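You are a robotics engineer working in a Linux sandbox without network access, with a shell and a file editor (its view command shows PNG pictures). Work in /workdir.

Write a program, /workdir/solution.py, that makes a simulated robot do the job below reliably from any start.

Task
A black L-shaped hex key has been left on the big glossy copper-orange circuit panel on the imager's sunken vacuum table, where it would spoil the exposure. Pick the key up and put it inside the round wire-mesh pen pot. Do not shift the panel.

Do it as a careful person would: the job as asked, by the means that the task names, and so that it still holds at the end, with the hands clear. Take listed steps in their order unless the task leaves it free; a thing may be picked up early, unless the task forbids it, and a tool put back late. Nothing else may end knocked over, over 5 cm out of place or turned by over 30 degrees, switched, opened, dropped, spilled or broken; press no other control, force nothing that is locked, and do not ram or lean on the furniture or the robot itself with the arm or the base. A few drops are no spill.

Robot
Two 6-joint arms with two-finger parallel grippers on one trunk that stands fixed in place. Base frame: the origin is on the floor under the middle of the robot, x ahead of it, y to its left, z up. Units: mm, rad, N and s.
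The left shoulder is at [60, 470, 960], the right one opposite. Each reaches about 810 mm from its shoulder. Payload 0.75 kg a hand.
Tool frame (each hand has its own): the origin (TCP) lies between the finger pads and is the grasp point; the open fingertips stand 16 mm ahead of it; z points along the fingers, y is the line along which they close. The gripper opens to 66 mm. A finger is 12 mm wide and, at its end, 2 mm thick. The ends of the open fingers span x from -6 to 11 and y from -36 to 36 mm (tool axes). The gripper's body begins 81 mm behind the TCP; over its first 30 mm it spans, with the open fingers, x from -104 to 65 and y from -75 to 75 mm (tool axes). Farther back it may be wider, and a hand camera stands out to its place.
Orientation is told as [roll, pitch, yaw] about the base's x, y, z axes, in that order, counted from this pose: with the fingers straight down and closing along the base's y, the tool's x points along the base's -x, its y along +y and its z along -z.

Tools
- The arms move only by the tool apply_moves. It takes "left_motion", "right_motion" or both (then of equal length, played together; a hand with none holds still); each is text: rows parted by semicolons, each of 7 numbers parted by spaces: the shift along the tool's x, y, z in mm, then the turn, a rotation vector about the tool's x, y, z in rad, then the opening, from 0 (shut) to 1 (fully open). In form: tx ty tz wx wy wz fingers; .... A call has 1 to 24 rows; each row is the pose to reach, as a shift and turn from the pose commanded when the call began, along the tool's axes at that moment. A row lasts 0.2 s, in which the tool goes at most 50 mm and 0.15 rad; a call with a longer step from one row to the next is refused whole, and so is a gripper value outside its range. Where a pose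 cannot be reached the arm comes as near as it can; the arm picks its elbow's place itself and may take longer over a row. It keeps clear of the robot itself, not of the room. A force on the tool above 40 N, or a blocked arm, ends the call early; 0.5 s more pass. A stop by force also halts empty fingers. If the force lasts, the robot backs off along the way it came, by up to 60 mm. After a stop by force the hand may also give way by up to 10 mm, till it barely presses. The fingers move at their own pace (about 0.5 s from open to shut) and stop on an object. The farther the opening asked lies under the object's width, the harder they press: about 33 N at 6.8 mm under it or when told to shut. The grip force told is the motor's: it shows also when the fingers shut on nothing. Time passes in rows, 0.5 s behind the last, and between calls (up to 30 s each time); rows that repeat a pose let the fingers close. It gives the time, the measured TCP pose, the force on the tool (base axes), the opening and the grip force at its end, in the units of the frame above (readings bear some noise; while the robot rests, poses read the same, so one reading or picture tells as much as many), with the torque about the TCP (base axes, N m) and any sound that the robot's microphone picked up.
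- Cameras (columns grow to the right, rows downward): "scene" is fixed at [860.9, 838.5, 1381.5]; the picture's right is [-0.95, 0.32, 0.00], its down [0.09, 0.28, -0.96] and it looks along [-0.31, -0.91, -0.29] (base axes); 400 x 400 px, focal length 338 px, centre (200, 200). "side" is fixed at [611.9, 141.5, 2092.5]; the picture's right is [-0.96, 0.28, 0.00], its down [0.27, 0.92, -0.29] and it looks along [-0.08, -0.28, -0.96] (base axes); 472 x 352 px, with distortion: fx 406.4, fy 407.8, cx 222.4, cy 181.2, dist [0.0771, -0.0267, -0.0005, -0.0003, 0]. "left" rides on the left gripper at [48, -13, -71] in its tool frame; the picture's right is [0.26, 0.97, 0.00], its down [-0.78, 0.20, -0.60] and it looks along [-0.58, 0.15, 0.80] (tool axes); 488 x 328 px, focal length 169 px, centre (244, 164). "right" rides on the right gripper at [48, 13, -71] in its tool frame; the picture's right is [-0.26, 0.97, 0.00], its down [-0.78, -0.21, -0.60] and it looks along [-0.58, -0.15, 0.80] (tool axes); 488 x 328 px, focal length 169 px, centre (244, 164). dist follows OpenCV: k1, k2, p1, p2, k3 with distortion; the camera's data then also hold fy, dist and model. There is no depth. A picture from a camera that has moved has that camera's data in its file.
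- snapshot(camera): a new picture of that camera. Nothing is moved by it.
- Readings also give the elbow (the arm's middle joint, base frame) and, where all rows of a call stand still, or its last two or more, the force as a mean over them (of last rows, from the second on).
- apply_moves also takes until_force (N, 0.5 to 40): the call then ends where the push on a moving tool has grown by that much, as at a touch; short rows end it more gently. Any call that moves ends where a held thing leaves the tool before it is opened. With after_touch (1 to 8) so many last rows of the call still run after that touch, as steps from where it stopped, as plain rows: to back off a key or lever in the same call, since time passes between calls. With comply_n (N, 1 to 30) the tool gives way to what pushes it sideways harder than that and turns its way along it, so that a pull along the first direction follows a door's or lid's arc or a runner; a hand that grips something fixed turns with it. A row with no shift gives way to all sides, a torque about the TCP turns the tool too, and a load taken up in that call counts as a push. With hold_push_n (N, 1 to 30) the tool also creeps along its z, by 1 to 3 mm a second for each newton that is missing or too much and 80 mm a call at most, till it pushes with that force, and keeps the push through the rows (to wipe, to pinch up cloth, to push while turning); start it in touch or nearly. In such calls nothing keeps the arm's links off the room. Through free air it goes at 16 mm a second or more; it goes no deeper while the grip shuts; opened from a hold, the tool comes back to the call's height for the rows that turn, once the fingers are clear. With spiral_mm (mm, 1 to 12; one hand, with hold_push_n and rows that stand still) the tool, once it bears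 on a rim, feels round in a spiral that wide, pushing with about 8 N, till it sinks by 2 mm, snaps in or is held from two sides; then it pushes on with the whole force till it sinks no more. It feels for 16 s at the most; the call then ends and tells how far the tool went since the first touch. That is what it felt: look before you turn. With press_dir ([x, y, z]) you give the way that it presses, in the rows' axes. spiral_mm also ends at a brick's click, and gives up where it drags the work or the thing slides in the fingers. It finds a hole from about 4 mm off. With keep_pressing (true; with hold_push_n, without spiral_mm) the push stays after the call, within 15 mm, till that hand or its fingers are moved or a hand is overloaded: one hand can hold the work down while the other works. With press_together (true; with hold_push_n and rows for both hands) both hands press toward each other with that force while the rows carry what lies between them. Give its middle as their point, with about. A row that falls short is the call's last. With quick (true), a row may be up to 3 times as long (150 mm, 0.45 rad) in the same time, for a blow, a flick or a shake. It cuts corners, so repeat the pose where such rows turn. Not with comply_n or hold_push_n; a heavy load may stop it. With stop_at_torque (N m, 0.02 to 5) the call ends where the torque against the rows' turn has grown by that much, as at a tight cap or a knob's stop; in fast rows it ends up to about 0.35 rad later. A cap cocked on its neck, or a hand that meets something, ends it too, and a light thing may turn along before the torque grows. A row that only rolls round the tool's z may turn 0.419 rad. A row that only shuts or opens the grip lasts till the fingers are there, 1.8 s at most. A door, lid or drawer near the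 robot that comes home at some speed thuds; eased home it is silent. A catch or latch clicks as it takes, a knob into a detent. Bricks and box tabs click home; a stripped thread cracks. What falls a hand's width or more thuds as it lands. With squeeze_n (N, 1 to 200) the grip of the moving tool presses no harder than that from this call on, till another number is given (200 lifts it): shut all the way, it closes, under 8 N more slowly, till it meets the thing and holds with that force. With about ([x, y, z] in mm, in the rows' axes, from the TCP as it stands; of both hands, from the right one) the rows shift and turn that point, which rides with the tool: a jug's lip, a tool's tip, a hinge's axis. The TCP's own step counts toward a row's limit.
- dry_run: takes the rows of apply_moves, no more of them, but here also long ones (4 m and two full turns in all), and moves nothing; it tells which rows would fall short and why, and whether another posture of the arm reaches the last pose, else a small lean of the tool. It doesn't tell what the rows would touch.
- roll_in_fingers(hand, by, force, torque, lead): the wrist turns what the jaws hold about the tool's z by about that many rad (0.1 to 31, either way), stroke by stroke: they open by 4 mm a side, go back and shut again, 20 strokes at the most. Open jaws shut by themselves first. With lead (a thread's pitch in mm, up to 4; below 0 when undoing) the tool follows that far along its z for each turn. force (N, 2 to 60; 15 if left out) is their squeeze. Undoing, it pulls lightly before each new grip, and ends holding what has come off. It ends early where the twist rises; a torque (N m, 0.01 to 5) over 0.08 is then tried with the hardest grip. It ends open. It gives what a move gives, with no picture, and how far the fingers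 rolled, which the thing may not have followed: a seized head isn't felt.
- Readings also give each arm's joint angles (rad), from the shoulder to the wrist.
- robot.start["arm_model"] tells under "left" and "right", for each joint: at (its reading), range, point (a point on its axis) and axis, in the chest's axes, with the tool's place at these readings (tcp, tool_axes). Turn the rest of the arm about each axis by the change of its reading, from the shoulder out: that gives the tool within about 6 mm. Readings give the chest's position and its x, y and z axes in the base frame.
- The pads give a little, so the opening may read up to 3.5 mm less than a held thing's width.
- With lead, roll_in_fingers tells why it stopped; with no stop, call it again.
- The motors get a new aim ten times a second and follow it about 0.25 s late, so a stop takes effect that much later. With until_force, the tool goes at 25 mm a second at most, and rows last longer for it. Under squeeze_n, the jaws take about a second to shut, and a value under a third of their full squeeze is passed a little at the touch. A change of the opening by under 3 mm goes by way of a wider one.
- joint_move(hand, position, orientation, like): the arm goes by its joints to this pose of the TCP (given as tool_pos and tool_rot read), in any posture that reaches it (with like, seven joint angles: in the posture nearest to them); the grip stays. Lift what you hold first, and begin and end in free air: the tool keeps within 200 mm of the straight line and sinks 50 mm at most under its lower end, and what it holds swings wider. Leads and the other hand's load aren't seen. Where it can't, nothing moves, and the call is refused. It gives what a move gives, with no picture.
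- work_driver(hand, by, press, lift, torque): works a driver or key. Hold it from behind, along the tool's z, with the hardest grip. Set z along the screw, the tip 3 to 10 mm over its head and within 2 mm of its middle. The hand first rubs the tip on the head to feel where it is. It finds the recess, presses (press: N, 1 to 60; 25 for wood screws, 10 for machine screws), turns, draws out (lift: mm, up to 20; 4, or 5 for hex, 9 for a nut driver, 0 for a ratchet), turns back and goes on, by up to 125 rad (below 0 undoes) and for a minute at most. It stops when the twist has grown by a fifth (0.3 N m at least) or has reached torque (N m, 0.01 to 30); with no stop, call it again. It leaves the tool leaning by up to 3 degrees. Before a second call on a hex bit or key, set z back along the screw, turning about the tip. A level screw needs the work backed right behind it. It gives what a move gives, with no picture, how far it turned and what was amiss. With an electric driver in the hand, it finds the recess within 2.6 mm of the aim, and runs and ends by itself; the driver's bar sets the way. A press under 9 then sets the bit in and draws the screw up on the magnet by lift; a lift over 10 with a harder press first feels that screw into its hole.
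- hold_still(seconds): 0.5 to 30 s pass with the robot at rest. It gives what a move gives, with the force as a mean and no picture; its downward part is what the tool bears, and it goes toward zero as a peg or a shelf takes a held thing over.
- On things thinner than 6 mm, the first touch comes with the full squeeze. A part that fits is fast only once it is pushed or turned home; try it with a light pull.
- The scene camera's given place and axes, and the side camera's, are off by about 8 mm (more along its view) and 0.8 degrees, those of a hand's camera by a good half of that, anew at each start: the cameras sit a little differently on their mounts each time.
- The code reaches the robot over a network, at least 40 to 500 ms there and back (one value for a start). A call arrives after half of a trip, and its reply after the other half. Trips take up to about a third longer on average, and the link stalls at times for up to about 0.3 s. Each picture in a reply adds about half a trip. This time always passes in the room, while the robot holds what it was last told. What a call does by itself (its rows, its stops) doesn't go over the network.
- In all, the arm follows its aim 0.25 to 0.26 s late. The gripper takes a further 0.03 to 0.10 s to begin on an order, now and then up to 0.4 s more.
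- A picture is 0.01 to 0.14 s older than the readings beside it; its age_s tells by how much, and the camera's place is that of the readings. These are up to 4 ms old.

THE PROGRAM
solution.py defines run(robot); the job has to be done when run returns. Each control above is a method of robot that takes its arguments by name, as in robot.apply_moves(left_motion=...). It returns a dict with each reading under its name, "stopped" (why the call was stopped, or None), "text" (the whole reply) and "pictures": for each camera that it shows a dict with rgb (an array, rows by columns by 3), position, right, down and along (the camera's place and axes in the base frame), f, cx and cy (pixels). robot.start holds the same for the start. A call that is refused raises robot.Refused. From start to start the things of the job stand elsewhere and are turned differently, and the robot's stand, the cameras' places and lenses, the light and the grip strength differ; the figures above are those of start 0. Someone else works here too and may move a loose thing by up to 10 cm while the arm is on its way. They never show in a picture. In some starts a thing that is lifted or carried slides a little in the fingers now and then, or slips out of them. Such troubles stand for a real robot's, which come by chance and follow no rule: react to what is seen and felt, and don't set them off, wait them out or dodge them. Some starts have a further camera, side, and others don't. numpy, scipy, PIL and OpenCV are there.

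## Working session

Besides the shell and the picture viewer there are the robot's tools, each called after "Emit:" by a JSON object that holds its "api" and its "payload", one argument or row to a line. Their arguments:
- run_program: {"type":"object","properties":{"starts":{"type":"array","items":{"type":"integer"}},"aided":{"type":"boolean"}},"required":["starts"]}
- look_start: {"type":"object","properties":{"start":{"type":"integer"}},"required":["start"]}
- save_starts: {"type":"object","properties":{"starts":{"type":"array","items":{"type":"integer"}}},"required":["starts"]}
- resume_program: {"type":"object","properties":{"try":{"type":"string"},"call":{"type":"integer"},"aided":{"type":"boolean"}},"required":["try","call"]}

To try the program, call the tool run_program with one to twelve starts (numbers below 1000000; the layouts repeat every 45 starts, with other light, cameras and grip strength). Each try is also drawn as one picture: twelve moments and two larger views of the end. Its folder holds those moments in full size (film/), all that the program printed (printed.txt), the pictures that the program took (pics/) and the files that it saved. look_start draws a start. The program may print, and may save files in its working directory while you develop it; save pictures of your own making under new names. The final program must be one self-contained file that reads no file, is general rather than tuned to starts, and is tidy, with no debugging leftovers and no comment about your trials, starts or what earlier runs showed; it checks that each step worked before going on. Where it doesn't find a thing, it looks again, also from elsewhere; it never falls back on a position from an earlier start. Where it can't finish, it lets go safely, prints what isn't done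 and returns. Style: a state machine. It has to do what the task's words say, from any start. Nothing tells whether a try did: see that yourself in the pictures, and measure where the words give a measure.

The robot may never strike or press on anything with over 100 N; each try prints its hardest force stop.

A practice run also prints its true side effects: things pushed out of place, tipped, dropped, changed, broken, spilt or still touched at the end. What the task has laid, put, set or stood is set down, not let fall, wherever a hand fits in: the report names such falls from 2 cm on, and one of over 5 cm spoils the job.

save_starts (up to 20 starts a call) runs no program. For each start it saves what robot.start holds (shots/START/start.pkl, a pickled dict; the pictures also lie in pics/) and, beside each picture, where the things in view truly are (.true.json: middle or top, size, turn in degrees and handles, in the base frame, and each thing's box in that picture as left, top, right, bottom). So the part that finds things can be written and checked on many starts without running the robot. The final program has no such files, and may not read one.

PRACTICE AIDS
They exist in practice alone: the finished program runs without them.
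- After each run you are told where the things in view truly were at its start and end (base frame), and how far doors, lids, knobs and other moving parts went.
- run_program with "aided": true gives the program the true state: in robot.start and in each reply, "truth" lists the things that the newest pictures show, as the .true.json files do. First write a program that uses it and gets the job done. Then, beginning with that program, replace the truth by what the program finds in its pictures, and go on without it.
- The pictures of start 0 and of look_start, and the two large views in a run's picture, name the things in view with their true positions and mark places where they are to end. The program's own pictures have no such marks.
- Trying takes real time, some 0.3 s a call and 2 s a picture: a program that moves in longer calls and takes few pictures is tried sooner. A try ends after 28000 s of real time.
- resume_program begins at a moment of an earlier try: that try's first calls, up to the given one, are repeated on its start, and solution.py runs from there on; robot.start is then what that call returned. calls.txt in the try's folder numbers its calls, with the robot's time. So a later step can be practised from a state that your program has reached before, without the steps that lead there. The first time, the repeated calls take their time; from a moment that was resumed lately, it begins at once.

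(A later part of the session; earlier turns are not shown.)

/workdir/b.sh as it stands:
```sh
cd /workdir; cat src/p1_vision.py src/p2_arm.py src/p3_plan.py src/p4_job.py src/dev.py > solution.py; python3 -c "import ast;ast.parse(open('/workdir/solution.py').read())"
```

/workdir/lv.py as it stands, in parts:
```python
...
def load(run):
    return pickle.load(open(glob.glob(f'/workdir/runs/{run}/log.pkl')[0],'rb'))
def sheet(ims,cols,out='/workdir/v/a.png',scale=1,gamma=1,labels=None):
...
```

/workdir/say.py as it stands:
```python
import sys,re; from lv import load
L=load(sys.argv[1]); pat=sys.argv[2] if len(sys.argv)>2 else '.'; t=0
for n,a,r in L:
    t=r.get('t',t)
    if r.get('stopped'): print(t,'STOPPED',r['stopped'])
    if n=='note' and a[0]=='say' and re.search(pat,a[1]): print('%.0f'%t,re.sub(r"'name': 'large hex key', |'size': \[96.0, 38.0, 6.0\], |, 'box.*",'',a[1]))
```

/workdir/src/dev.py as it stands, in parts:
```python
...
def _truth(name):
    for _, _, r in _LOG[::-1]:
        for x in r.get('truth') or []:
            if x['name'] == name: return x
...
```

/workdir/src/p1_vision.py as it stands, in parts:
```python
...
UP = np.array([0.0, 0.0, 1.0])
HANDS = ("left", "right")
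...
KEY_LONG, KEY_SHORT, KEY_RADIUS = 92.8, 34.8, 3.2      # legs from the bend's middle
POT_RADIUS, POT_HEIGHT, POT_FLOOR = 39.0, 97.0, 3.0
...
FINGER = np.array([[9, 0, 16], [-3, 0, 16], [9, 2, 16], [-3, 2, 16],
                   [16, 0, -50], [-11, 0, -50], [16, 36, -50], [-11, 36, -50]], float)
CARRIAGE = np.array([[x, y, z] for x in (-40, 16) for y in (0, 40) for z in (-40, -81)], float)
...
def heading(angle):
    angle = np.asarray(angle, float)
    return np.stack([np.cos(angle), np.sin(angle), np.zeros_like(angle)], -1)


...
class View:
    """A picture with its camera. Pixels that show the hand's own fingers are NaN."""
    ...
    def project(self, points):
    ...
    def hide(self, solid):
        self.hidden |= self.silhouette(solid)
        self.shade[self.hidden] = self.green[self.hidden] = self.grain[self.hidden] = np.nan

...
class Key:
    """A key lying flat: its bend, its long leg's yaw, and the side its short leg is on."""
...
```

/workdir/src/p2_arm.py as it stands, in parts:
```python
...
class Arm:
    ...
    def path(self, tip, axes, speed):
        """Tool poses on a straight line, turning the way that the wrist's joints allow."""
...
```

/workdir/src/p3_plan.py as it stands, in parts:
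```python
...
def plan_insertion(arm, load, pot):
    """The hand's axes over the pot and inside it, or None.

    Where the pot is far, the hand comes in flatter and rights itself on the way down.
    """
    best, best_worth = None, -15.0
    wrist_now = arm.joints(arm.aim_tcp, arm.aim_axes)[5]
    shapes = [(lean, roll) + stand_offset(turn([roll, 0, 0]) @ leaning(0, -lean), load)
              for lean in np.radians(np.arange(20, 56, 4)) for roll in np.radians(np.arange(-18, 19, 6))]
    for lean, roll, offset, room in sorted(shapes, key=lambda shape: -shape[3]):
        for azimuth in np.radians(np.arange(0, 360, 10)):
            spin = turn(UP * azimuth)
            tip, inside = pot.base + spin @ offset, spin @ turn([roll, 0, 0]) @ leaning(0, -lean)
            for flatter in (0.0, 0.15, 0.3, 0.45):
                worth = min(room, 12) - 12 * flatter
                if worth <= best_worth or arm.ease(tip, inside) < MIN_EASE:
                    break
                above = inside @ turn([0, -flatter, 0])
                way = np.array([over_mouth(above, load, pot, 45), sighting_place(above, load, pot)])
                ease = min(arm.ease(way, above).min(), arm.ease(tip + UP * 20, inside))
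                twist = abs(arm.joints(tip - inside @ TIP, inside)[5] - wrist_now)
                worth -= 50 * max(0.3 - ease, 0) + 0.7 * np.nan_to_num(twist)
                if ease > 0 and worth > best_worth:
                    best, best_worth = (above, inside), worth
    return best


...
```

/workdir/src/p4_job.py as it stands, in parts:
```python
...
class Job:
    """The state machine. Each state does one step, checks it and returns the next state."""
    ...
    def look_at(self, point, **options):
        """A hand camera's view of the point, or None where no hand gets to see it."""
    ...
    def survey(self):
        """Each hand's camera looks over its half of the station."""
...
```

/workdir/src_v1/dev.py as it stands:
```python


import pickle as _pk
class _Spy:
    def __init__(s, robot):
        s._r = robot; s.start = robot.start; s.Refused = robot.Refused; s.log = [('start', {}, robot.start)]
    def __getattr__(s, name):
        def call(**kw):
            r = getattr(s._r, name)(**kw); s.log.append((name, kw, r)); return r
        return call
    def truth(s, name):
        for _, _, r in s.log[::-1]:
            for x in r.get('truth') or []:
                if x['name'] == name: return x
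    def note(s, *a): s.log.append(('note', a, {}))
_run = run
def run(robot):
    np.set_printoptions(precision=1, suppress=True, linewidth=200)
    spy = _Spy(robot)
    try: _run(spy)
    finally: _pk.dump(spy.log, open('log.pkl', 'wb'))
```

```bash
        if after: after(r, _tm.process_time() - t, *a)
        return r
    g.__name__ = name
    if isinstance(owner, dict): owner[name] = g
    else: setattr(owner, name, staticmethod(g) if static else g)
def _kd(k): return '%s %.0f %+d s%.2f' % (k.bend.round(), np.degrees(k.yaw) % 360, k.side, k.score)
def _pd(p): return '%s s%.2f' % (p.base.round(), p.score)
def _kt():
    t = _truth('large hex key')
    return t and 'TRUE %s yaw %s tilt %s' % (t['centre'], t['yaw'], t['tilt'])
def _install():
    G = globals()
    for n in 'survey find_pot find_key choose_grasp approach pinch lay_down carry_to_pot stand_in_pot check recover'.split():
        _wrap(Job, n, None, lambda *a, n=n: _say('STATE', n))
    _wrap(Arm, 'look', lambda v, t, arm, yaw: _note('view', arm.name, v.position, v.axes, arm.tip, arm.width, arm.mount, arm.tilt, arm.axes, arm.holding))
    def sk(r, t, view, box, *a):
        _say('search_key %.1fs' % t, 'wide' if box[1] - box[0] > 400 else 'near', '|'.join(_kd(k) for k in r))
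        if box[1] - box[0] < 400 and r: _note('key', r[0].bend, r[0].yaw, r[0].side, r[0].score)
    _wrap(G, 'search_key', sk)
    def sp(r, t, view, box, *a):
        _say('search_pot %.1fs' % t, 'wide' if box[1] - box[0] > 400 else 'near', '|'.join(_pd(k) for k in r))
        if box[1] - box[0] < 400 and r: _note('pot', r[0].base, r[0].score)
    _wrap(G, 'search_pot', sp)
    def rk(k, t, job, *a): _say('refit', _kd(k), _kt()); _note('key', k.bend, k.yaw, k.side, k.score)
    _wrap(Job, 'refit_key', rk)
    def fp(p, t, view, guess, *a):
        if guess.score: _say('fit_pot', _pd(p), _kt()); _note('pot', p.base, p.score)
    _wrap(G, 'fit_pot', fp)
    _wrap(G, 'key_in_pot', lambda r, t, *a: _say('key_in_pot', r, _kt()))
    _wrap(G, 'plan_relay', lambda r, t, *a: _say('relay %.1fs' % t, r and _kd(r[1])))
    def pi(r, t, arm, load, pot):
        _say('insertion %.1fs' % t, r and ('leans', [round(np.degrees(np.arccos(-m[2, 2]))) for m in r], 'room', round(stand_offset(r[1], load)[1], 1))); _note('load', load)
    _wrap(G, 'plan_insertion', pi)
    def cg(r, t, job):
        g = job.grasp; _say('grasp', g.arm.name, 'LS'[not g.on_long_leg], g.towards, round(np.degrees(g.lean)), g.skew, g.upright, 'comfort', g.comfort(job.key, job.pot, job.counter)); _note('counter', job.counter.inland)
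    _wrap(Job, 'choose_grasp', cg)
    _wrap(Job, 'touch_down', lambda r, t, arm, tip, d: _say('touched', arm.tip - tip, 'F', arm.reading[arm.name + '_contact_force']))
_run = run
def run(robot):
    np.set_printoptions(precision=1, suppress=True, linewidth=200)
    _install()
    try: _run(_Spy(robot))
    except Exception: _say('CRASH', _tb.format_exc()); raise
    finally: _pk.dump(_LOG, open('log.pkl', 'wb'))
EOF
bash b.sh
python3 - <<'EOF'
s=open('/workdir/study.py').read()
a=s.index('def counter('); b=s.index('def one(')
s=s[:a]+'''def counter(T,p):
    C=Counter([]); g=C.ground[...,:2]-T
    top=(g[...,0]>-413)&(g[...,1]<720)&((g[...,0]<-303)|(g[...,1]>325))
    C.inland = (distance_transform_edt(np.pad(top, 1))[1:-1, 1:-1] - distance_transform_edt(~top)) * C.CELL
    return C
'''+s[b:]
s=s.replace("st=standing_axes(taker,(key.points()-tip)@ax,pot)","load=(key.points()-tip)@ax; t2=time.time(); st=plan_insertion(taker,load,pot); st=st and ([round(np.degrees(np.arccos(-m[2, 2]))) for m in st],round(stand_offset(st[1],load)[1],1),round(time.time()-t2,1))")
s=s.replace("st is not None","st").replace("round(plan_relay.comfort,2)","round(float(min(g.comfort(key,pot,C),upright_grasps(taker)[0].comfort(l,pot,C),replace(g,skew=0).comfort(l,pot,C))),2)").replace("'%+d %.0f'%(g.towards,np.degrees(g.lean))","'%+d %.0f %.1f'%(g.towards,np.degrees(g.lean),g.skew)")
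s=s.replace("or not x[-1]:","or not x[-1] or x[-1][1]<3:").replace("(1,2,4,5,7,8)","(1,2,4,5)")
open('/workdir/study.py','w').write(s)
EOF
export OMP_NUM_THREADS=1; timeout 100 python3 -c "
import study
for n in (12,7,26): print(study.one((n,0)))"
```

```text
(12, 0, 0.7, 'rS+1 25 0.0', array([ 380., -190.]), 90, 1.0, ([38, 38], 13.6, 0.1))
(7, 0, 0.98, 'rS+1 43 0.0', array([ 440., -120.]), 90, 0.7, ([52, 52], 1.9, 0.2))
(26, 0, 0.98, 'rS+1 34 0.0', array([290., -40.]), 80, 0.8, ([38, 38], 13.6, 0.1))
```

```bash
cd /workdir && sed -i 's/above = inside @ turn(\[0, -flatter, 0\])/above = inside @ turn([0, flatter, 0])/' src/p3_plan.py && bash b.sh && export OMP_NUM_THREADS=1 && time timeout 550 python3 study.py | cut -c1-130
```

```text
0 0 1.0 rS+1 43 0.0 [ 390. -160.] 90 0.7 ([38, 38], 13.6, 0.1)
1 0 1.0 rS+1 25 0.0 [ 290. -170.] 80 0.8 ([34, 34], 13.9, 0.1)
2 0 0.67 rS+1 37 0.0 [ 380. -190.] 90 0.8 ([38, 38], 13.6, 0.1)
3 0 0.83 rS+1 43 0.0 [ 400. -200.] 100 0.9 ([38, 38], 13.6, 0.1)
4 0 1.0 rS+1 25 0.0 [ 390. -160.] 90 0.8 ([40, 40], 11.5, 0.2)
5 0 1.0 rS+1 19 0.0 [ 340. -200.] 90 0.9 ([41, 41], 11.1, 0.1)
6 0 1.0 rL+1 19 0.0 [ 340. -200.] 90 0.8 ([38, 38], 13.6, 0.1)
7 0 0.98 rS+1 43 0.0 [ 440. -120.] 90 0.6 ([54, 45], 8.2, 0.1)
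8 0 1.0 rS+1 43 0.0 [ 390. -160.] 90 0.8 ([40, 40], 11.5, 0.1)
9 0 1.0 rS+1 22 0.0 [ 390. -160.] 90 0.6 ([38, 38], 13.6, 0.1)
10 0 1.0 rS+1 34 0.0 [ 440. -110.] 90 0.5 ([50, 41], 11.2, 0.1)
11 0 1.0 rL+1 19 0.0 [ 290. -200.] 80 0.8 ([27, 27], 13.3, 0.1)
12 0 0.7 rS+1 25 0.0 [ 380. -190.] 90 1.0 ([38, 38], 13.6, 0.1)
13 0 1.0 rS+1 31 0.0 [ 390. -160.] 90 0.7 ([46, 38], 13.6, 0.2)
14 0 0.71 rS+1 19 0.0 [ 380. -190.] 90 0.9 ([38, 38], 13.6, 0.1)
15 0 1.0 rS+1 31 0.0 [ 390. -160.] 90 0.6 ([38, 38], 13.6, 0.1)
16 0 0.88 rS+1 49 0.0 [ 390. -170.] 90 0.6 ([40, 40], 11.5, 0.1)
17 0 1.0 rS+1 40 0.0 [ 440. -110.] 90 0.5 ([30, 30], 14.5, 0.1)
18 0 0.59 rS+1 19 0.0 [ 400. -230.] 110 2.0 ([38, 38], 13.6, 0.1)
19 0 0.95 rS+1 49 0.0 [ 380. -180.] 90 0.7 ([27, 27], 13.3, 0.1)
20 0 1.0 rS+1 40 0.0 [ 390. -120.] 90 0.7 ([41, 41], 11.2, 0.1)
21 0 0.87 rS+1 49 0.0 [ 390. -120.] 90 0.6 ([38, 38], 13.6, 0.1)
22 0 1.0 rS+1 19 0.0 [ 340. -200.] 90 0.8 ([38, 38], 13.6, 0.1)
23 0 0.77 rS+1 49 0.0 [ 390. -200.] 100 0.7 ([41, 41], 11.1, 0.2)
24 0 0.46 rS+1 28 0.0 [ 380. -230.] 100 2.9 ([38, 38], 13.6, 0.1)
25 0 1.0 rS+1 31 0.0 [ 390. -160.] 90 0.7 ([38, 38], 13.6, 0.1)
26 0 0.98 rS+1 34 0.0 [290. -40.] 80 0.8 ([38, 38], 13.6, 0.1)
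27 0 1.0 rS+1 31 0.0 [ 390. -160.] 90 0.6 ([38, 38], 13.6, 0.1)
28 0 1.0 rS+1 19 0.0 [ 340. -180.] 90 0.8 ([27, 27], 13.3, 0.1)
29 0 1.0 rS+1 46 0.0 [ 340. -180.] 90 0.9 ([38, 38], 13.6, 0.1)
bad 120
10 2 1.0 rS+1 34 0.0 [ 440. -110.] 90 0.6 ([61, 52], 1.9, 0.2)
16 1 None pick -1.00 [713. -75. 877.] [575. 175. 949.] 111 ([40, 40], 11.5, 0.1)
16 4 None pick -0.68 [ 754. -129.  877.] [575. 175. 949.] 79 ([40, 40], 11.5, 0.1)
19 1 None pick -1.00 [754. -95. 877.] [412. 160. 949.] 105 ([27, 27], 13.3, 0.1)
19 4 None pick -1.00 [751. -84. 877.] [412. 160. 949.] 88 ([27, 27], 13.3, 0.1)
real	1m20.956s
user	2m24.576s
sys	0m10.399s
```

Emit:
{"api": "run_program", "payload": {
  "starts": [12,6,7,24],
  "aided": true
}}

```text
start 12: the program ran to its end; ended at 58 s after 25 calls; force stops 0; side effects: none; picture: runs/007_start12/film.png
truly, at the start (base frame, mm): large hex key middle [597.0, -125.0, 878.0], turned -90.0 degrees; pen pot middle [475.0, 125.0, 950.0], turned 51.0 degrees; circuit panel middle [741.0, -255.0, 874.0], turned -90.0 degrees
truly, at the end (base frame, mm): large hex key middle [597.0, -125.0, 878.0], turned -90.0 degrees; pen pot middle [475.0, 125.0, 950.0], turned 51.0 degrees; circuit panel middle [741.0, -255.0, 874.0], turned -90.0 degrees; cordless mouse middle [448.0, -720.0, 920.0], turned -96.0 degrees; hard mouse mat middle [455.0, -747.0, 901.0], turned -89.0 degrees; vacuum switch middle [350.0, -670.0, 801.0], turned to 0.0 degrees (shut 0.0, open 90.0)
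truly, parts that move: vacuum switch turns from 0 (shut) to 90 (open) degrees: 0 at the start, 0 to 0 on the way, 0 at the end; vacuum table slides from 0 (shut) to 760 (open) mm: 0 at the start, 0 to 0 on the way, 0 at the end
Not done: the hex key is not in the pen pot; no hand can take the key where it lies.

start 6: the program ran to its end; ended at 47 s after 24 calls; force stops 0; side effects: none; picture: runs/007_start6/film.png
truly, at the start (base frame, mm): large hex key middle [547.0, -199.0, 878.0], turned -90.0 degrees; pen pot middle [472.0, 134.0, 949.0], turned 71.0 degrees; circuit panel middle [691.0, -329.0, 874.0], turned -90.0 degrees
truly, at the end (base frame, mm): large hex key middle [547.0, -199.0, 878.0], turned -90.0 degrees; pen pot middle [472.0, 134.0, 949.0], turned 71.0 degrees; circuit panel middle [691.0, -329.0, 874.0], turned -90.0 degrees; cordless mouse middle [398.0, -770.0, 920.0], turned -96.0 degrees; hard mouse mat middle [405.0, -797.0, 901.0], turned -89.0 degrees; vacuum switch middle [300.0, -720.0, 801.0], turned to 0.0 degrees (shut 0.0, open 90.0)
truly, parts that move: vacuum switch turns from 0 (shut) to 90 (open) degrees: 0 at the start, 0 to 0 on the way, 0 at the end; vacuum table slides from 0 (shut) to 760 (open) mm: 0 at the start, 0 to 0 on the way, 0 at the end
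Not done: the hex key is not in the pen pot; no hand can take the key where it lies.

start 7: the program ran to its end; ended at 232 s after 137 calls; force stops 0; side effects: none; picture: runs/007_start7/film.png
truly, at the start (base frame, mm): large hex key middle [647.0, -118.0, 878.0], turned -90.0 degrees; pen pot middle [631.0, 131.0, 950.0], turned 138.0 degrees; circuit panel middle [791.0, -248.0, 874.0], turned -90.0 degrees; panel cleaner switch middle [-31.0, 680.0, 1008.0], turned to 0.0 degrees (shut 0.0, open 60.0)
truly, at the end (base frame, mm): large hex key middle [450.0, -130.0, 903.0], turned -70.0 degrees; pen pot middle [631.0, 131.0, 950.0], turned 138.0 degrees; circuit panel middle [791.0, -249.0, 874.0], turned -90.0 degrees; cordless mouse middle [498.0, -720.0, 920.0], turned -96.0 degrees; vacuum switch middle [400.0, -670.0, 801.0], turned to 0.0 degrees (shut 0.0, open 90.0); hard mouse mat middle [505.0, -747.0, 901.0], turned -89.0 degrees; panel cleaner switch middle [-31.0, 680.0, 1008.0], turned to 0.0 degrees (shut 0.0, open 60.0)
truly, parts that move: panel cleaner switch turns from 0 (shut) to 60 (open) degrees: 0 at the start, 0 to 0 on the way, 0 at the end; vacuum switch turns from 0 (shut) to 90 (open) degrees: 0 at the start, 0 to 0 on the way, 0 at the end; vacuum table slides from 0 (shut) to 760 (open) mm: 0 at the start, 0 to 0 on the way, 0 at the end
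Not done: the hex key is not in the pen pot; the hand cannot reach into the pot.

start 24: the program ran to its end; ended at 216 s after 142 calls; force stops 0; side effects: none; picture: runs/007_start24/film.png
truly, at the start (base frame, mm): large hex key middle [619.0, -130.0, 877.0], turned -90.0 degrees; pen pot middle [380.0, 71.0, 949.0], turned -169.0 degrees; circuit panel middle [763.0, -260.0, 873.0], turned -90.0 degrees
truly, at the end (base frame, mm): large hex key middle [619.0, -130.0, 877.0], turned -90.0 degrees; pen pot middle [380.0, 71.0, 949.0], turned -169.0 degrees; circuit panel middle [763.0, -260.0, 873.0], turned -90.0 degrees; cordless mouse middle [398.0, -770.0, 920.0], turned -96.0 degrees; hard mouse mat middle [406.0, -797.0, 901.0], turned -89.0 degrees; vacuum switch middle [300.0, -720.0, 801.0], turned to 0.0 degrees (shut 0.0, open 90.0)
truly, parts that move: vacuum switch turns from 0 (shut) to 90 (open) degrees: 0 at the start, 0 to 0 on the way, 0 at the end; vacuum table slides from 0 (shut) to 760 (open) mm: 0 at the start, 0 to 0 on the way, 0 at the end
Not done: the hex key is not in the pen pot; no hand can take the key where it lies.
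```

```bash
cd /workdir && for n in 12 6 7; do echo == $n; python3 say.py 007_start$n | cut -c1-200; done; echo == 24;  python3 say.py 007_start24 | cut -c1-170 | head -40
```

```text
== 12
0 STATE survey
15 STATE find_pot
15 search_pot 0.6s wide [489. 137. 912.] s0.59|[522.  62. 904.] s0.26|[ 622. -427.  904.] s0.24
15 search_pot 0.6s wide [475. 130. 903.] s0.31|[531.  15. 896.] s0.24|[ 339. -225.  901.] s0.22
15 search_pot 0.6s wide [476. 131. 894.] s0.56|[849. 543. 887.] s0.29|[ 559. -109.  901.] s0.23
15 search_pot 0.6s wide [840.  66. 895.] s0.25|[540. 527. 899.] s0.25|[489. 529. 900.] s0.21
15 search_pot 0.6s wide [ 708. -505.  900.] s0.26|[ 720. -125.  898.] s0.21|[ 543. -131.  898.] s0.18
15 search_pot 0.6s wide [ 670. -160.  899.] s0.17|[ 583. -464.  895.] s0.17|[ 501. -463.  896.] s0.14
27 search_pot 0.4s near [469. 133. 901.] s0.34|[551.  48. 893.] s0.20|[601.  66. 906.] s0.14
27 STATE find_key
27 search_key 2.5s wide [ 581. -170.  874.] 89 -1 s0.64|[475. -37. 876.] 260 +1 s0.29|[ 243. -493.  876.] 60 -1 s0.25
27 search_key 2.6s wide [ 578. -166.  877.] 90 -1 s0.78|[252. 275. 877.] 40 +1 s0.63|[465.  73. 876.] 355 -1 s0.61
27 search_key 2.5s wide [ 579. -165.  875.] 91 -1 s0.68|[614. 148. 903.] 169 +1 s0.25|[ 592. -183.  875.] 326 +1 s0.13
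27 search_key 2.5s wide [ 578. -163.  874.] 91 -1 s0.92|[581.  67. 878.] 2 +1 s0.61|[ 840. -371.  877.] 134 -1 s0.32
27 search_key 2.4s wide [ 575. -165.  878.] 89 -1 s0.44|[493. 233. 900.] 323 +1 s0.34|[523. 185. 907.] 129 +1 s0.00
27 search_key 2.4s wide [794.  70. 875.] 180 -1 s0.57|[672.  45. 879.] 186 +1 s0.37|[601. -38. 876.] 270 -1 s0.25
52 search_key 0.7s near [471.  47. 872.] 272 +1 s0.51|[581. -90. 874.] 273 -1 s0.27|[579. -49. 878.] 272 +1 s0.25
52 STATE choose_grasp
52 relay 0.7s None
52 EXC choose_grasp GiveUp('no hand can take the key where it lies')
52 EXC choose_grasp GiveUp('no hand can take the key where it lies')
== 6
0 STATE survey
13 STATE find_pot
13 search_pot 0.6s wide [495. 155. 905.] s0.43|[ 285. -342.  902.] s0.23|[381. -28. 904.] s0.20
13 search_pot 0.6s wide [468. 139. 900.] s0.40|[ 347. -202.  900.] s0.31|[372. -99. 899.] s0.21
13 search_pot 0.6s wide [477. 138. 895.] s0.45|[224. 150. 914.] s0.32|[748.  17. 896.] s0.24
13 search_pot 0.6s wide [479. 484. 902.] s0.26|[527. 489. 896.] s0.24|[651. -28. 906.] s0.22
13 search_pot 0.6s wide [ 709. -157.  893.] s0.24|[ 697. -413.  897.] s0.22|[ 601. -158.  899.] s0.20
13 search_pot 0.6s wide [762. -74. 900.] s0.25|[ 564. -450.  909.] s0.18|[ 574. -427.  900.] s0.17
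23 search_pot 0.3s near [476. 137. 893.] s0.38|[444.  17. 897.] s0.17|[579.  19. 897.] s0.12
23 STATE find_key
23 search_key 2.5s wide [428. -47. 875.] 268 -1 s0.43|[ 433. -472.  877.] 262 +1 s0.30|[ 238. -493.  878.] 67 -1 s0.28
23 search_key 2.5s wide [413.  -1. 876.] 358 +1 s0.70|[ 522. -236.  877.] 89 -1 s0.68|[413.  30. 877.] 354 -1 s0.67
23 search_key 2.5s wide [616. 100. 902.] 114 +1 s0.35|[618. 148. 898.] 248 -1 s0.33|[580.  68. 907.] 165 -1 s0.24
23 search_key 2.5s wide [632. 482. 878.] 87 -1 s0.70|[583. 101. 906.] 215 -1 s0.40|[575.  74. 902.] 98 +1 s0.38
23 search_key 2.5s wide [472. 199. 899.] 311 +1 s0.54|[ 266. -485.  875.] 90 -1 s0.48|[470. -19. 878.] 71 +1 s0.35
23 search_key 2.4s wide [715.  19. 875.] 184 -1 s0.40|[503. -14. 880.] 359 +1 s0.38|[744.  34. 877.] 174 +1 s0.35
42 search_key 0.7s near [432.  17. 876.] 357 -1 s0.62|[502.  90. 894.] 64 -1 s0.43|[495.  94. 896.] 335 +1 s0.42
42 STATE choose_grasp
42 relay 0.6s None
42 EXC choose_grasp GiveUp('no hand can take the key where it lies')
42 EXC choose_grasp GiveUp('no hand can take the key where it lies')
== 7
0 STATE survey
16 STATE find_pot
16 search_pot 0.6s wide [457. 247. 902.] s0.28|[452. 191. 895.] s0.24|[811. -84. 906.] s0.21
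16 search_pot 0.6s wide [ 363. -247.  901.] s0.30|[ 367. -366.  900.] s0.20|[ 334. -330.  898.] s0.16
16 search_pot 0.6s wide [644. 134. 889.] s0.34|[747.  21. 903.] s0.29|[220. 145. 902.] s0.26
16 search_pot 0.6s wide [626. 132. 901.] s0.43|[844.  48. 893.] s0.19|[563. 536. 892.] s0.19
16 search_pot 0.6s wide [ 745. -131.  907.] s0.21|[ 676. -484.  893.] s0.20|[ 548. -283.  898.] s0.18
16 search_pot 0.6s wide [ 796. -345.  893.] s0.23|[635. 135. 894.] s0.18|[ 689. -147.  901.] s0.18
28 search_pot 0.3s near [627. 132. 899.] s0.24|[763.  89. 906.] s0.24|[777.  16. 899.] s0.19
37 search_pot 0.3s near [ 511. -373.  891.] s0.17|[ 506. -290.  898.] s0.14|[ 356. -177.  904.] s0.11
46 search_pot 0.4s near [784.  33. 894.] s0.29|[868.  92. 889.] s0.27|[631. -98. 899.] s0.21
52 search_pot 0.4s near [799.  58. 894.] s0.27|[625. 137. 909.] s0.24|[619.  91. 911.] s0.18
62 search_pot 0.4s near [ 361. -211.  903.] s0.18|[ 364. -287.  900.] s0.13|[ 290. -367.  898.] s0.09
72 search_pot 0.4s near [819.  59. 897.] s0.31|[839. -96. 895.] s0.24|[797.  -7. 905.] s0.21
72 STATE find_key
72 search_key 2.7s wide [ 682. -202.  871.] 91 -1 s0.75|[581.  11. 877.] 358 -1 s0.52|[351. 543. 879.] 313 +1 s0.32
72 search_key 2.7s wide [ 617. -172.  877.] 90 -1 s0.80|[504.  60. 878.] 356 -1 s0.55|[ 504. -478.  905.] 86 -1 s0.48
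72 search_key 2.6s wide [758.  66. 877.] 183 -1 s0.54|[719.  65. 875.] 183 -1 s0.53|[854. 118. 901.] 144 -1 s0.18
72 search_key 2.5s wide [ 631. -162.  876.] 89 -1 s0.92|[763. 170. 880.] 284 -1 s0.20|[847. 140. 903.] 166 +1 s0.07
72 search_key 2.5s wide [ 628. -162.  877.] 87 -1 s0.66|[ 334. -457.  877.] 106 -1 s0.44|[ 340. -389.  874.] 292 -1 s0.41
72 search_key 2.5s wide [ 631. -163.  874.] 88 -1 s0.72|[532.  61. 876.] 5 +1 s0.67|[802. 280. 903.] 152 +1 s0.63
100 search_key 0.7s near [523. -16. 877.] 360 -1 s0.67|[ 633. -163.  874.] 91 -1 s0.64|[526.  40. 874.] 268 +1 s0.63
100 STATE choose_grasp
100 relay 0.8s [420.  50. 903.] 80 -1 s0.00
100 grasp right L 1 37 0.4 False comfort 0.65
100 STATE approach
108 search_key 0.7s near [ 636. -164.  873.] 90 -1 s0.78|[542.  73. 868.] 1 -1 s0.64|[661.  68. 879.] 185 -1 s0.50
108 refit [ 636. -164.  873.] 90 -1 s0.78 TRUE [647.0, -118.0, 878.0] yaw -90.0 tilt 0
108 STATE choose_grasp
108 relay 0.9s [ 450. -180.  903.] 110 -1 s0.00
108 grasp right S 1 40 0 False comfort 0.72
108 STATE approach
119 refit [ 633. -164.  874.] 89 -1 s0.61 TRUE [647.0, -118.0, 878.0] yaw -90.0 tilt 0
122 refit [ 635. -166.  873.] 93 -1 s0.59 TRUE [647.0, -118.0, 878.0] yaw -90.0 tilt 0
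125 refit [ 633. -165.  873.] 92 -1 s0.58 TRUE [647.0, -118.0, 878.0] yaw -90.0 tilt 0
125 STATE pinch
138 touched [ 0.9 -0.4  3.9] F [-4.9, -3.3, 1.3]
138 refit [ 637. -166.  873.] 93 -1 s0.47 TRUE [647.0, -118.0, 878.0] yaw -90.0 tilt 0
144 STATE lay_down
160 touched [ 0.1  1.1 -0.2] F [0.5, -1.6, 0.1]
166 refit [ 449. -180.  902.] 111 -1 s0.96 TRUE [448.0, -131.0, 903.0] yaw -70.0 tilt 0
166 STATE choose_grasp
166 grasp left L -1 45 0 True comfort 0.84
166 STATE approach
177 refit [ 445. -181.  898.] 110 -1 s0.98 TRUE [448.0, -131.0, 903.0] yaw -70.0 tilt 0
181 refit [ 445. -183.  896.] 110 -1 s0.95 TRUE [448.0, -131.0, 903.0] yaw -70.0 tilt 0
183 refit [ 445. -186.  895.] 110 -1 s0.92 TRUE [448.0, -131.0, 903.0] yaw -70.0 tilt 0
183 STATE pinch
193 touched [ 0.7 -2.1  3.4] F [5.0, -7.5, 2.7]
193 refit [ 447. -187.  895.] 110 -1 s0.74 TRUE [448.0, -131.0, 903.0] yaw -70.0 tilt 0
199 STATE carry_to_pot
199 insertion 0.2s None
199 EXC carry_to_pot GiveUp('the hand cannot reach into the pot')
218 touched [ 2.4 -0.9  3.3] F [7.2, -6.3, 4.8]
== 24
0 STATE survey
14 STATE find_pot
14 search_pot 0.6s wide [416.  97. 900.] s0.65|[ 612. -410.  905.] s0.36|[ 650. -407.  906.] s0.32
14 search_pot 0.6s wide [363.  60. 899.] s0.33|[731. 464. 900.] s0.29|[264. -60. 902.] s0.22
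14 search_pot 0.6s wide [382.  69. 892.] s0.46|[746.   9. 894.] s0.32|[804. 473. 897.] s0.21
14 search_pot 0.6s wide [844. 487. 890.] s0.33|[528. 487. 896.] s0.25|[645. -30. 900.] s0.24
14 search_pot 0.6s wide [373.  71. 905.] s0.46|[ 598. -140.  896.] s0.21|[777.  -8. 892.] s0.19
14 search_pot 0.6s wide [511.  -5. 898.] s0.20|[582.  -6. 899.] s0.18|[ 446. -494.  898.] s0.16
24 search_pot 0.4s near [516. -26. 895.] s0.17|[458.  18. 894.] s0.16|[428. -29. 905.] s0.13
30 search_pot 0.4s near [ 743. -322.  909.] s0.28|[ 773. -524.  891.] s0.20|[ 624. -525.  903.] s0.14
36 search_pot 0.3s near [795. 554. 905.] s0.23|[763. 636. 902.] s0.23|[812. 504. 899.] s0.21
43 search_pot 0.4s near [383.  78. 897.] s0.38|[447. -11. 892.] s0.23|[364. -46. 891.] s0.14
43 STATE find_key
43 search_key 2.5s wide [ 629. -143.  874.] 90 -1 s0.78|[528.  16. 876.] 354 -1 s0.47|[219. 417. 874.] 47 +1 s0.32
43 search_key 2.5s wide [397.  10. 877.] 355 -1 s0.60|[ 584. -184.  877.] 91 -1 s0.50|[228. 394. 875.] 303 -1 s0.17
43 search_key 2.5s wide [284.  47. 878.] 91 -1 s0.54|[282.  49. 904.] 359 +1 s0.41|[868.   2. 876.] 175 +1 s0.37
43 search_key 2.5s wide [ 600. -173.  877.] 90 -1 s0.94|[634. 475. 881.] 91 -1 s0.80|[475.  35. 877.] 360 -1 s0.36
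43 search_key 2.5s wide [ 603. -174.  875.] 87 -1 s0.61|[494. 193. 902.] 240 -1 s0.42|[471. 210. 902.] 203 +1 s0.40
43 search_key 2.5s wide [720.  11. 876.] 175 -1 s0.47|[703.  42. 876.] 181 +1 s0.39|[511.  -8. 873.] 358 +1 s0.37
67 search_key 0.7s near [ 613. -176.  866.] 94 -1 s0.43|[628.  24. 877.] 185 -1 s0.42|[497.  -9. 878.] 357 -1 s0.38
75 search_key 0.7s near [631. 506. 885.] 92 +1 s0.59|[641. 570. 866.] 272 -1 s0.47|[633. 581. 875.] 206 +1 s0.37
75 STATE choose_grasp
75 relay 0.7s [550. 320. 903.] 92 +1 s0.00
75 grasp left S -1 19 0 False comfort 1.0
75 STATE approach
80 search_key 0.7s near [522. 639. 874.] 1 -1 s0.34|[599. 636. 880.] 95 +1 s0.32|[575. 520. 875.] 30 -1 s0.21
80 refit [636. 493. 875.] 90 +1 s0.45 TRUE [619.0, -130.0, 877.0] yaw -90.0 tilt 0
83 search_key 0.7s near [622. 486. 880.] 91 +1 s0.51|[592. 594. 873.] 93 +1 s0.40|[625. 543. 877.] 92 +1 s0.29
83 refit [622. 486. 880.] 91 +1 s0.51 TRUE [619.0, -130.0, 877.0] yaw -90.0 tilt 0
85 search_key 0.7s near [571. 562. 883.] 89 +1 s0.52|[623. 532. 877.] 209 -1 s0.40|[612. 564. 875.] 171 -1 s0.39
85 refit [571. 562. 883.] 89 +1 s0.52 TRUE [619.0, -130.0, 877.0] yaw -90.0 tilt 0
85 STATE choose_grasp
85 relay 0.7s [540. 320. 903.] 89 +1 s0.00
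85 grasp left S -1 19 0 False comfort 1.0
85 STATE approach
92 search_key 0.7s near [611. 600. 873.] 196 +1 s0.40|[550. 811. 871.] 271 +1 s0.39|[607. 535. 884.] 92 +1 s0.37
92 refit [577. 556. 885.] 95 +1 s0.18 TRUE [619.0, -130.0, 877.0] yaw -90.0 tilt 0
92 STATE find_key
97 search_key 0.7s near [608. 536. 874.] 85 +1 s0.74|[608. 502. 879.] 91 -1 s0.53|[609. 708. 874.] 85 +1 s0.46
97 STATE choose_grasp
```

```bash
cd /workdir && cat > vw.py <<'EOF'
import sys; sys.path.insert(0,'src')
from p1_vision import *; from lv import *
def views(run):
    L=load(run); out=[];t=0; tr={}
    for i,(n,a,r) in enumerate(L):
        t=r.get('t',t)
        now={x['name']:x for x in r.get('truth') or []}; tr={**tr,**now}
        if n=='snapshot':
            v=View(r['pictures'][a['camera']]); e=dict(v=v,cam=a['camera'],t=t,truth=tr,now=now,marks=[],pic=r['pictures'][a['camera']],run=run); out.append(e)
        if n=='note' and a[0] in('view','sview'):
            if a[0]=='sview': e=[o for o in out if o['pic']['rgb'] is a[8]['rgb']][0]
            v=e['v']; e.update(tip=a[4],width=a[5],mount=a[6],tilt=a[7],kind=a[0],holding=len(a)>9 and a[9])
            v.position=a[6] if a[6] is not None else np.array([48,13 if a[1]=='right' else -13,-70.]); s=1 if a[1]=='left' else -1
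            c0=L[0][2]; R=Rotation.from_euler('xyz',c0[a[1]+'_tool_rot']).as_matrix()@np.diag([-1.,1,-1]); v.axes=R.T@View(c0['pictures'][a[1]]).axes
            for side in(-1,1):
                for solid in(FINGER,CARRIAGE): v.hide((solid+[0,max(a[5],0)/2,0])*[1,side,1])
            v.position,v.axes=a[2],a[3]
        if n=='note' and a[0] in('key','pot'): e['marks'].append(a)
    return out
def draw(e,S=1,marks=None):
    v=e['v'];im=cv2.resize(v.rgb.astype('uint8'),None,fx=S,fy=S,interpolation=cv2.INTER_CUBIC)
    def line(X,c):
        uv=(v.project(X)+.5)*S-.5; uv=uv[np.isfinite(uv).all(1)]
        if len(uv): cv2.polylines(im,[(uv*8).clip(-1e6,1e6).astype(np.int32)],False,c,1,cv2.LINE_AA,3)
    for a in (e['marks'] if marks is None else marks):
        if a[0]=='key':
            k=Key(a[1],a[2],a[3]); line([k.bend+k.long_way*KEY_LONG,k.bend,k.bend+k.short_way*KEY_SHORT],(0,255,255))
        else:
            for h in(2,POT_HEIGHT): line(a[1]+UP*h+POT_RADIUS*heading(np.linspace(0,6.3,50)),(0,160,255))
    return im
if __name__=='__main__':
    V=[];rows=328
    for spec in sys.argv[1:]:
        if spec.isdigit(): rows=int(spec); continue
        run,t0,t1=spec.split(':'); V+=[e for e in views(run) if float(t0)<=e['t']<=float(t1) and e['cam'] in HANDS]
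    sheet([draw(e)[:rows] for e in V],4,labels=['%s %s %.0f'%(e['run'][9:],e['cam'],e['t']) for e in V],scale=.85)
EOF
python3 vw.py 007_start12:20:60 007_start6:20:60 007_start7:20:30 007_start7:50:53 007_start7:95:110 007_start24:20:25 007_start24:40:80 230
```

```text
(no output)
```

View /workdir/v/a.png

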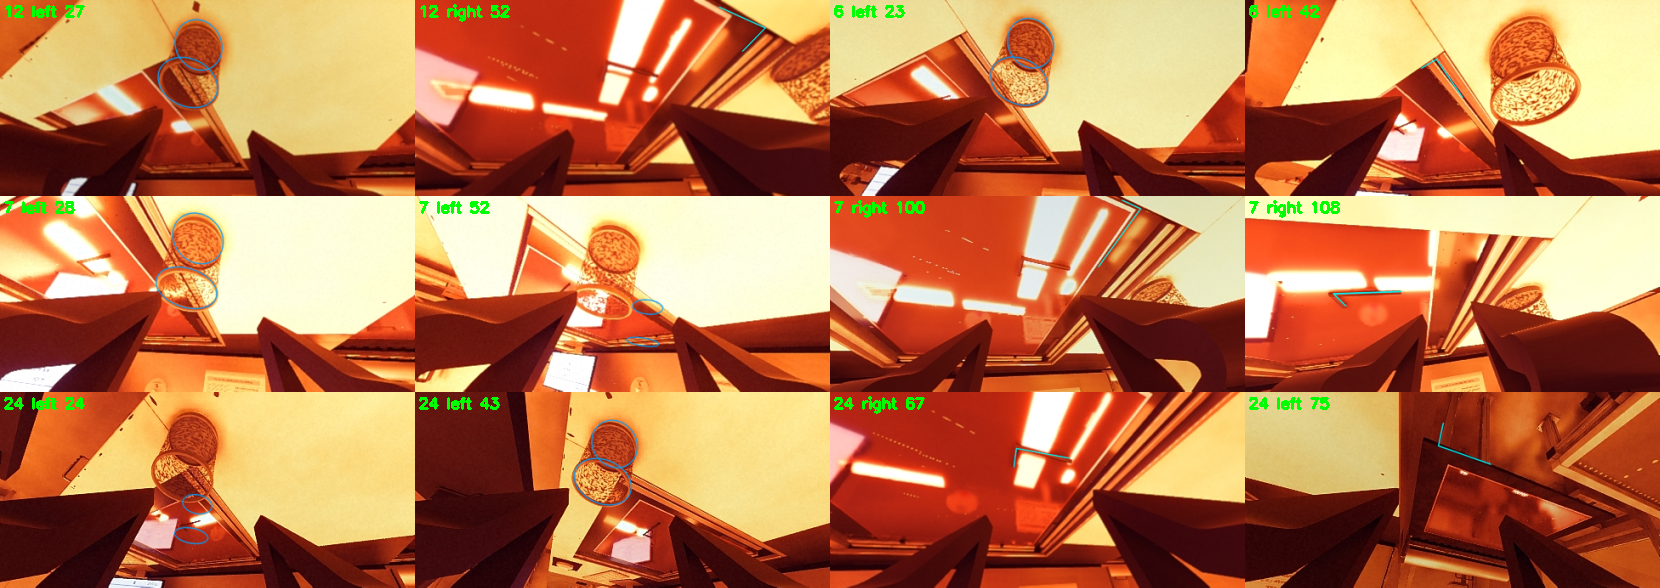

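```bash
cd /workdir && cat > src/e3.py <<'EOF'


def run(robot):
    job = Job(robot); job.survey()
    for name in job.fixed_cameras: robot.snapshot(camera=name)
    rng = np.random.default_rng(int(robot.start['left_tool_pos'][0] * 10))
    k, p = (np.array(_truth(n)['centre']) for n in ('large hex key', 'pen pot'))
    for sw, leans in ((0, (25, 32, 39, 46, 53)), (-0.5, (32, 39, 46, 53)), (0.4, (11, 18, 25, 32, 39, 46)), (0, (46, 53, 39))):
        job.look_at(k + np.r_[rng.normal(0, 25, 2), 0], swing=sw, leans=leans)
    for sw, leans in ((0, (25, 32, 39, 46, 53)), (0, (4, 11, 18, 25, 32, 39, 46)), (0.5, (11, 18, 25, 32, 39, 46))):
        job.look_at(p + np.r_[rng.normal(0, 25, 2), 0], swing=sw, leans=leans)
EOF
cat src/p1_vision.py src/p2_arm.py src/p3_plan.py src/p4_job.py src/e3.py src/dev.py > solution.py
```

```text
(no output)
```

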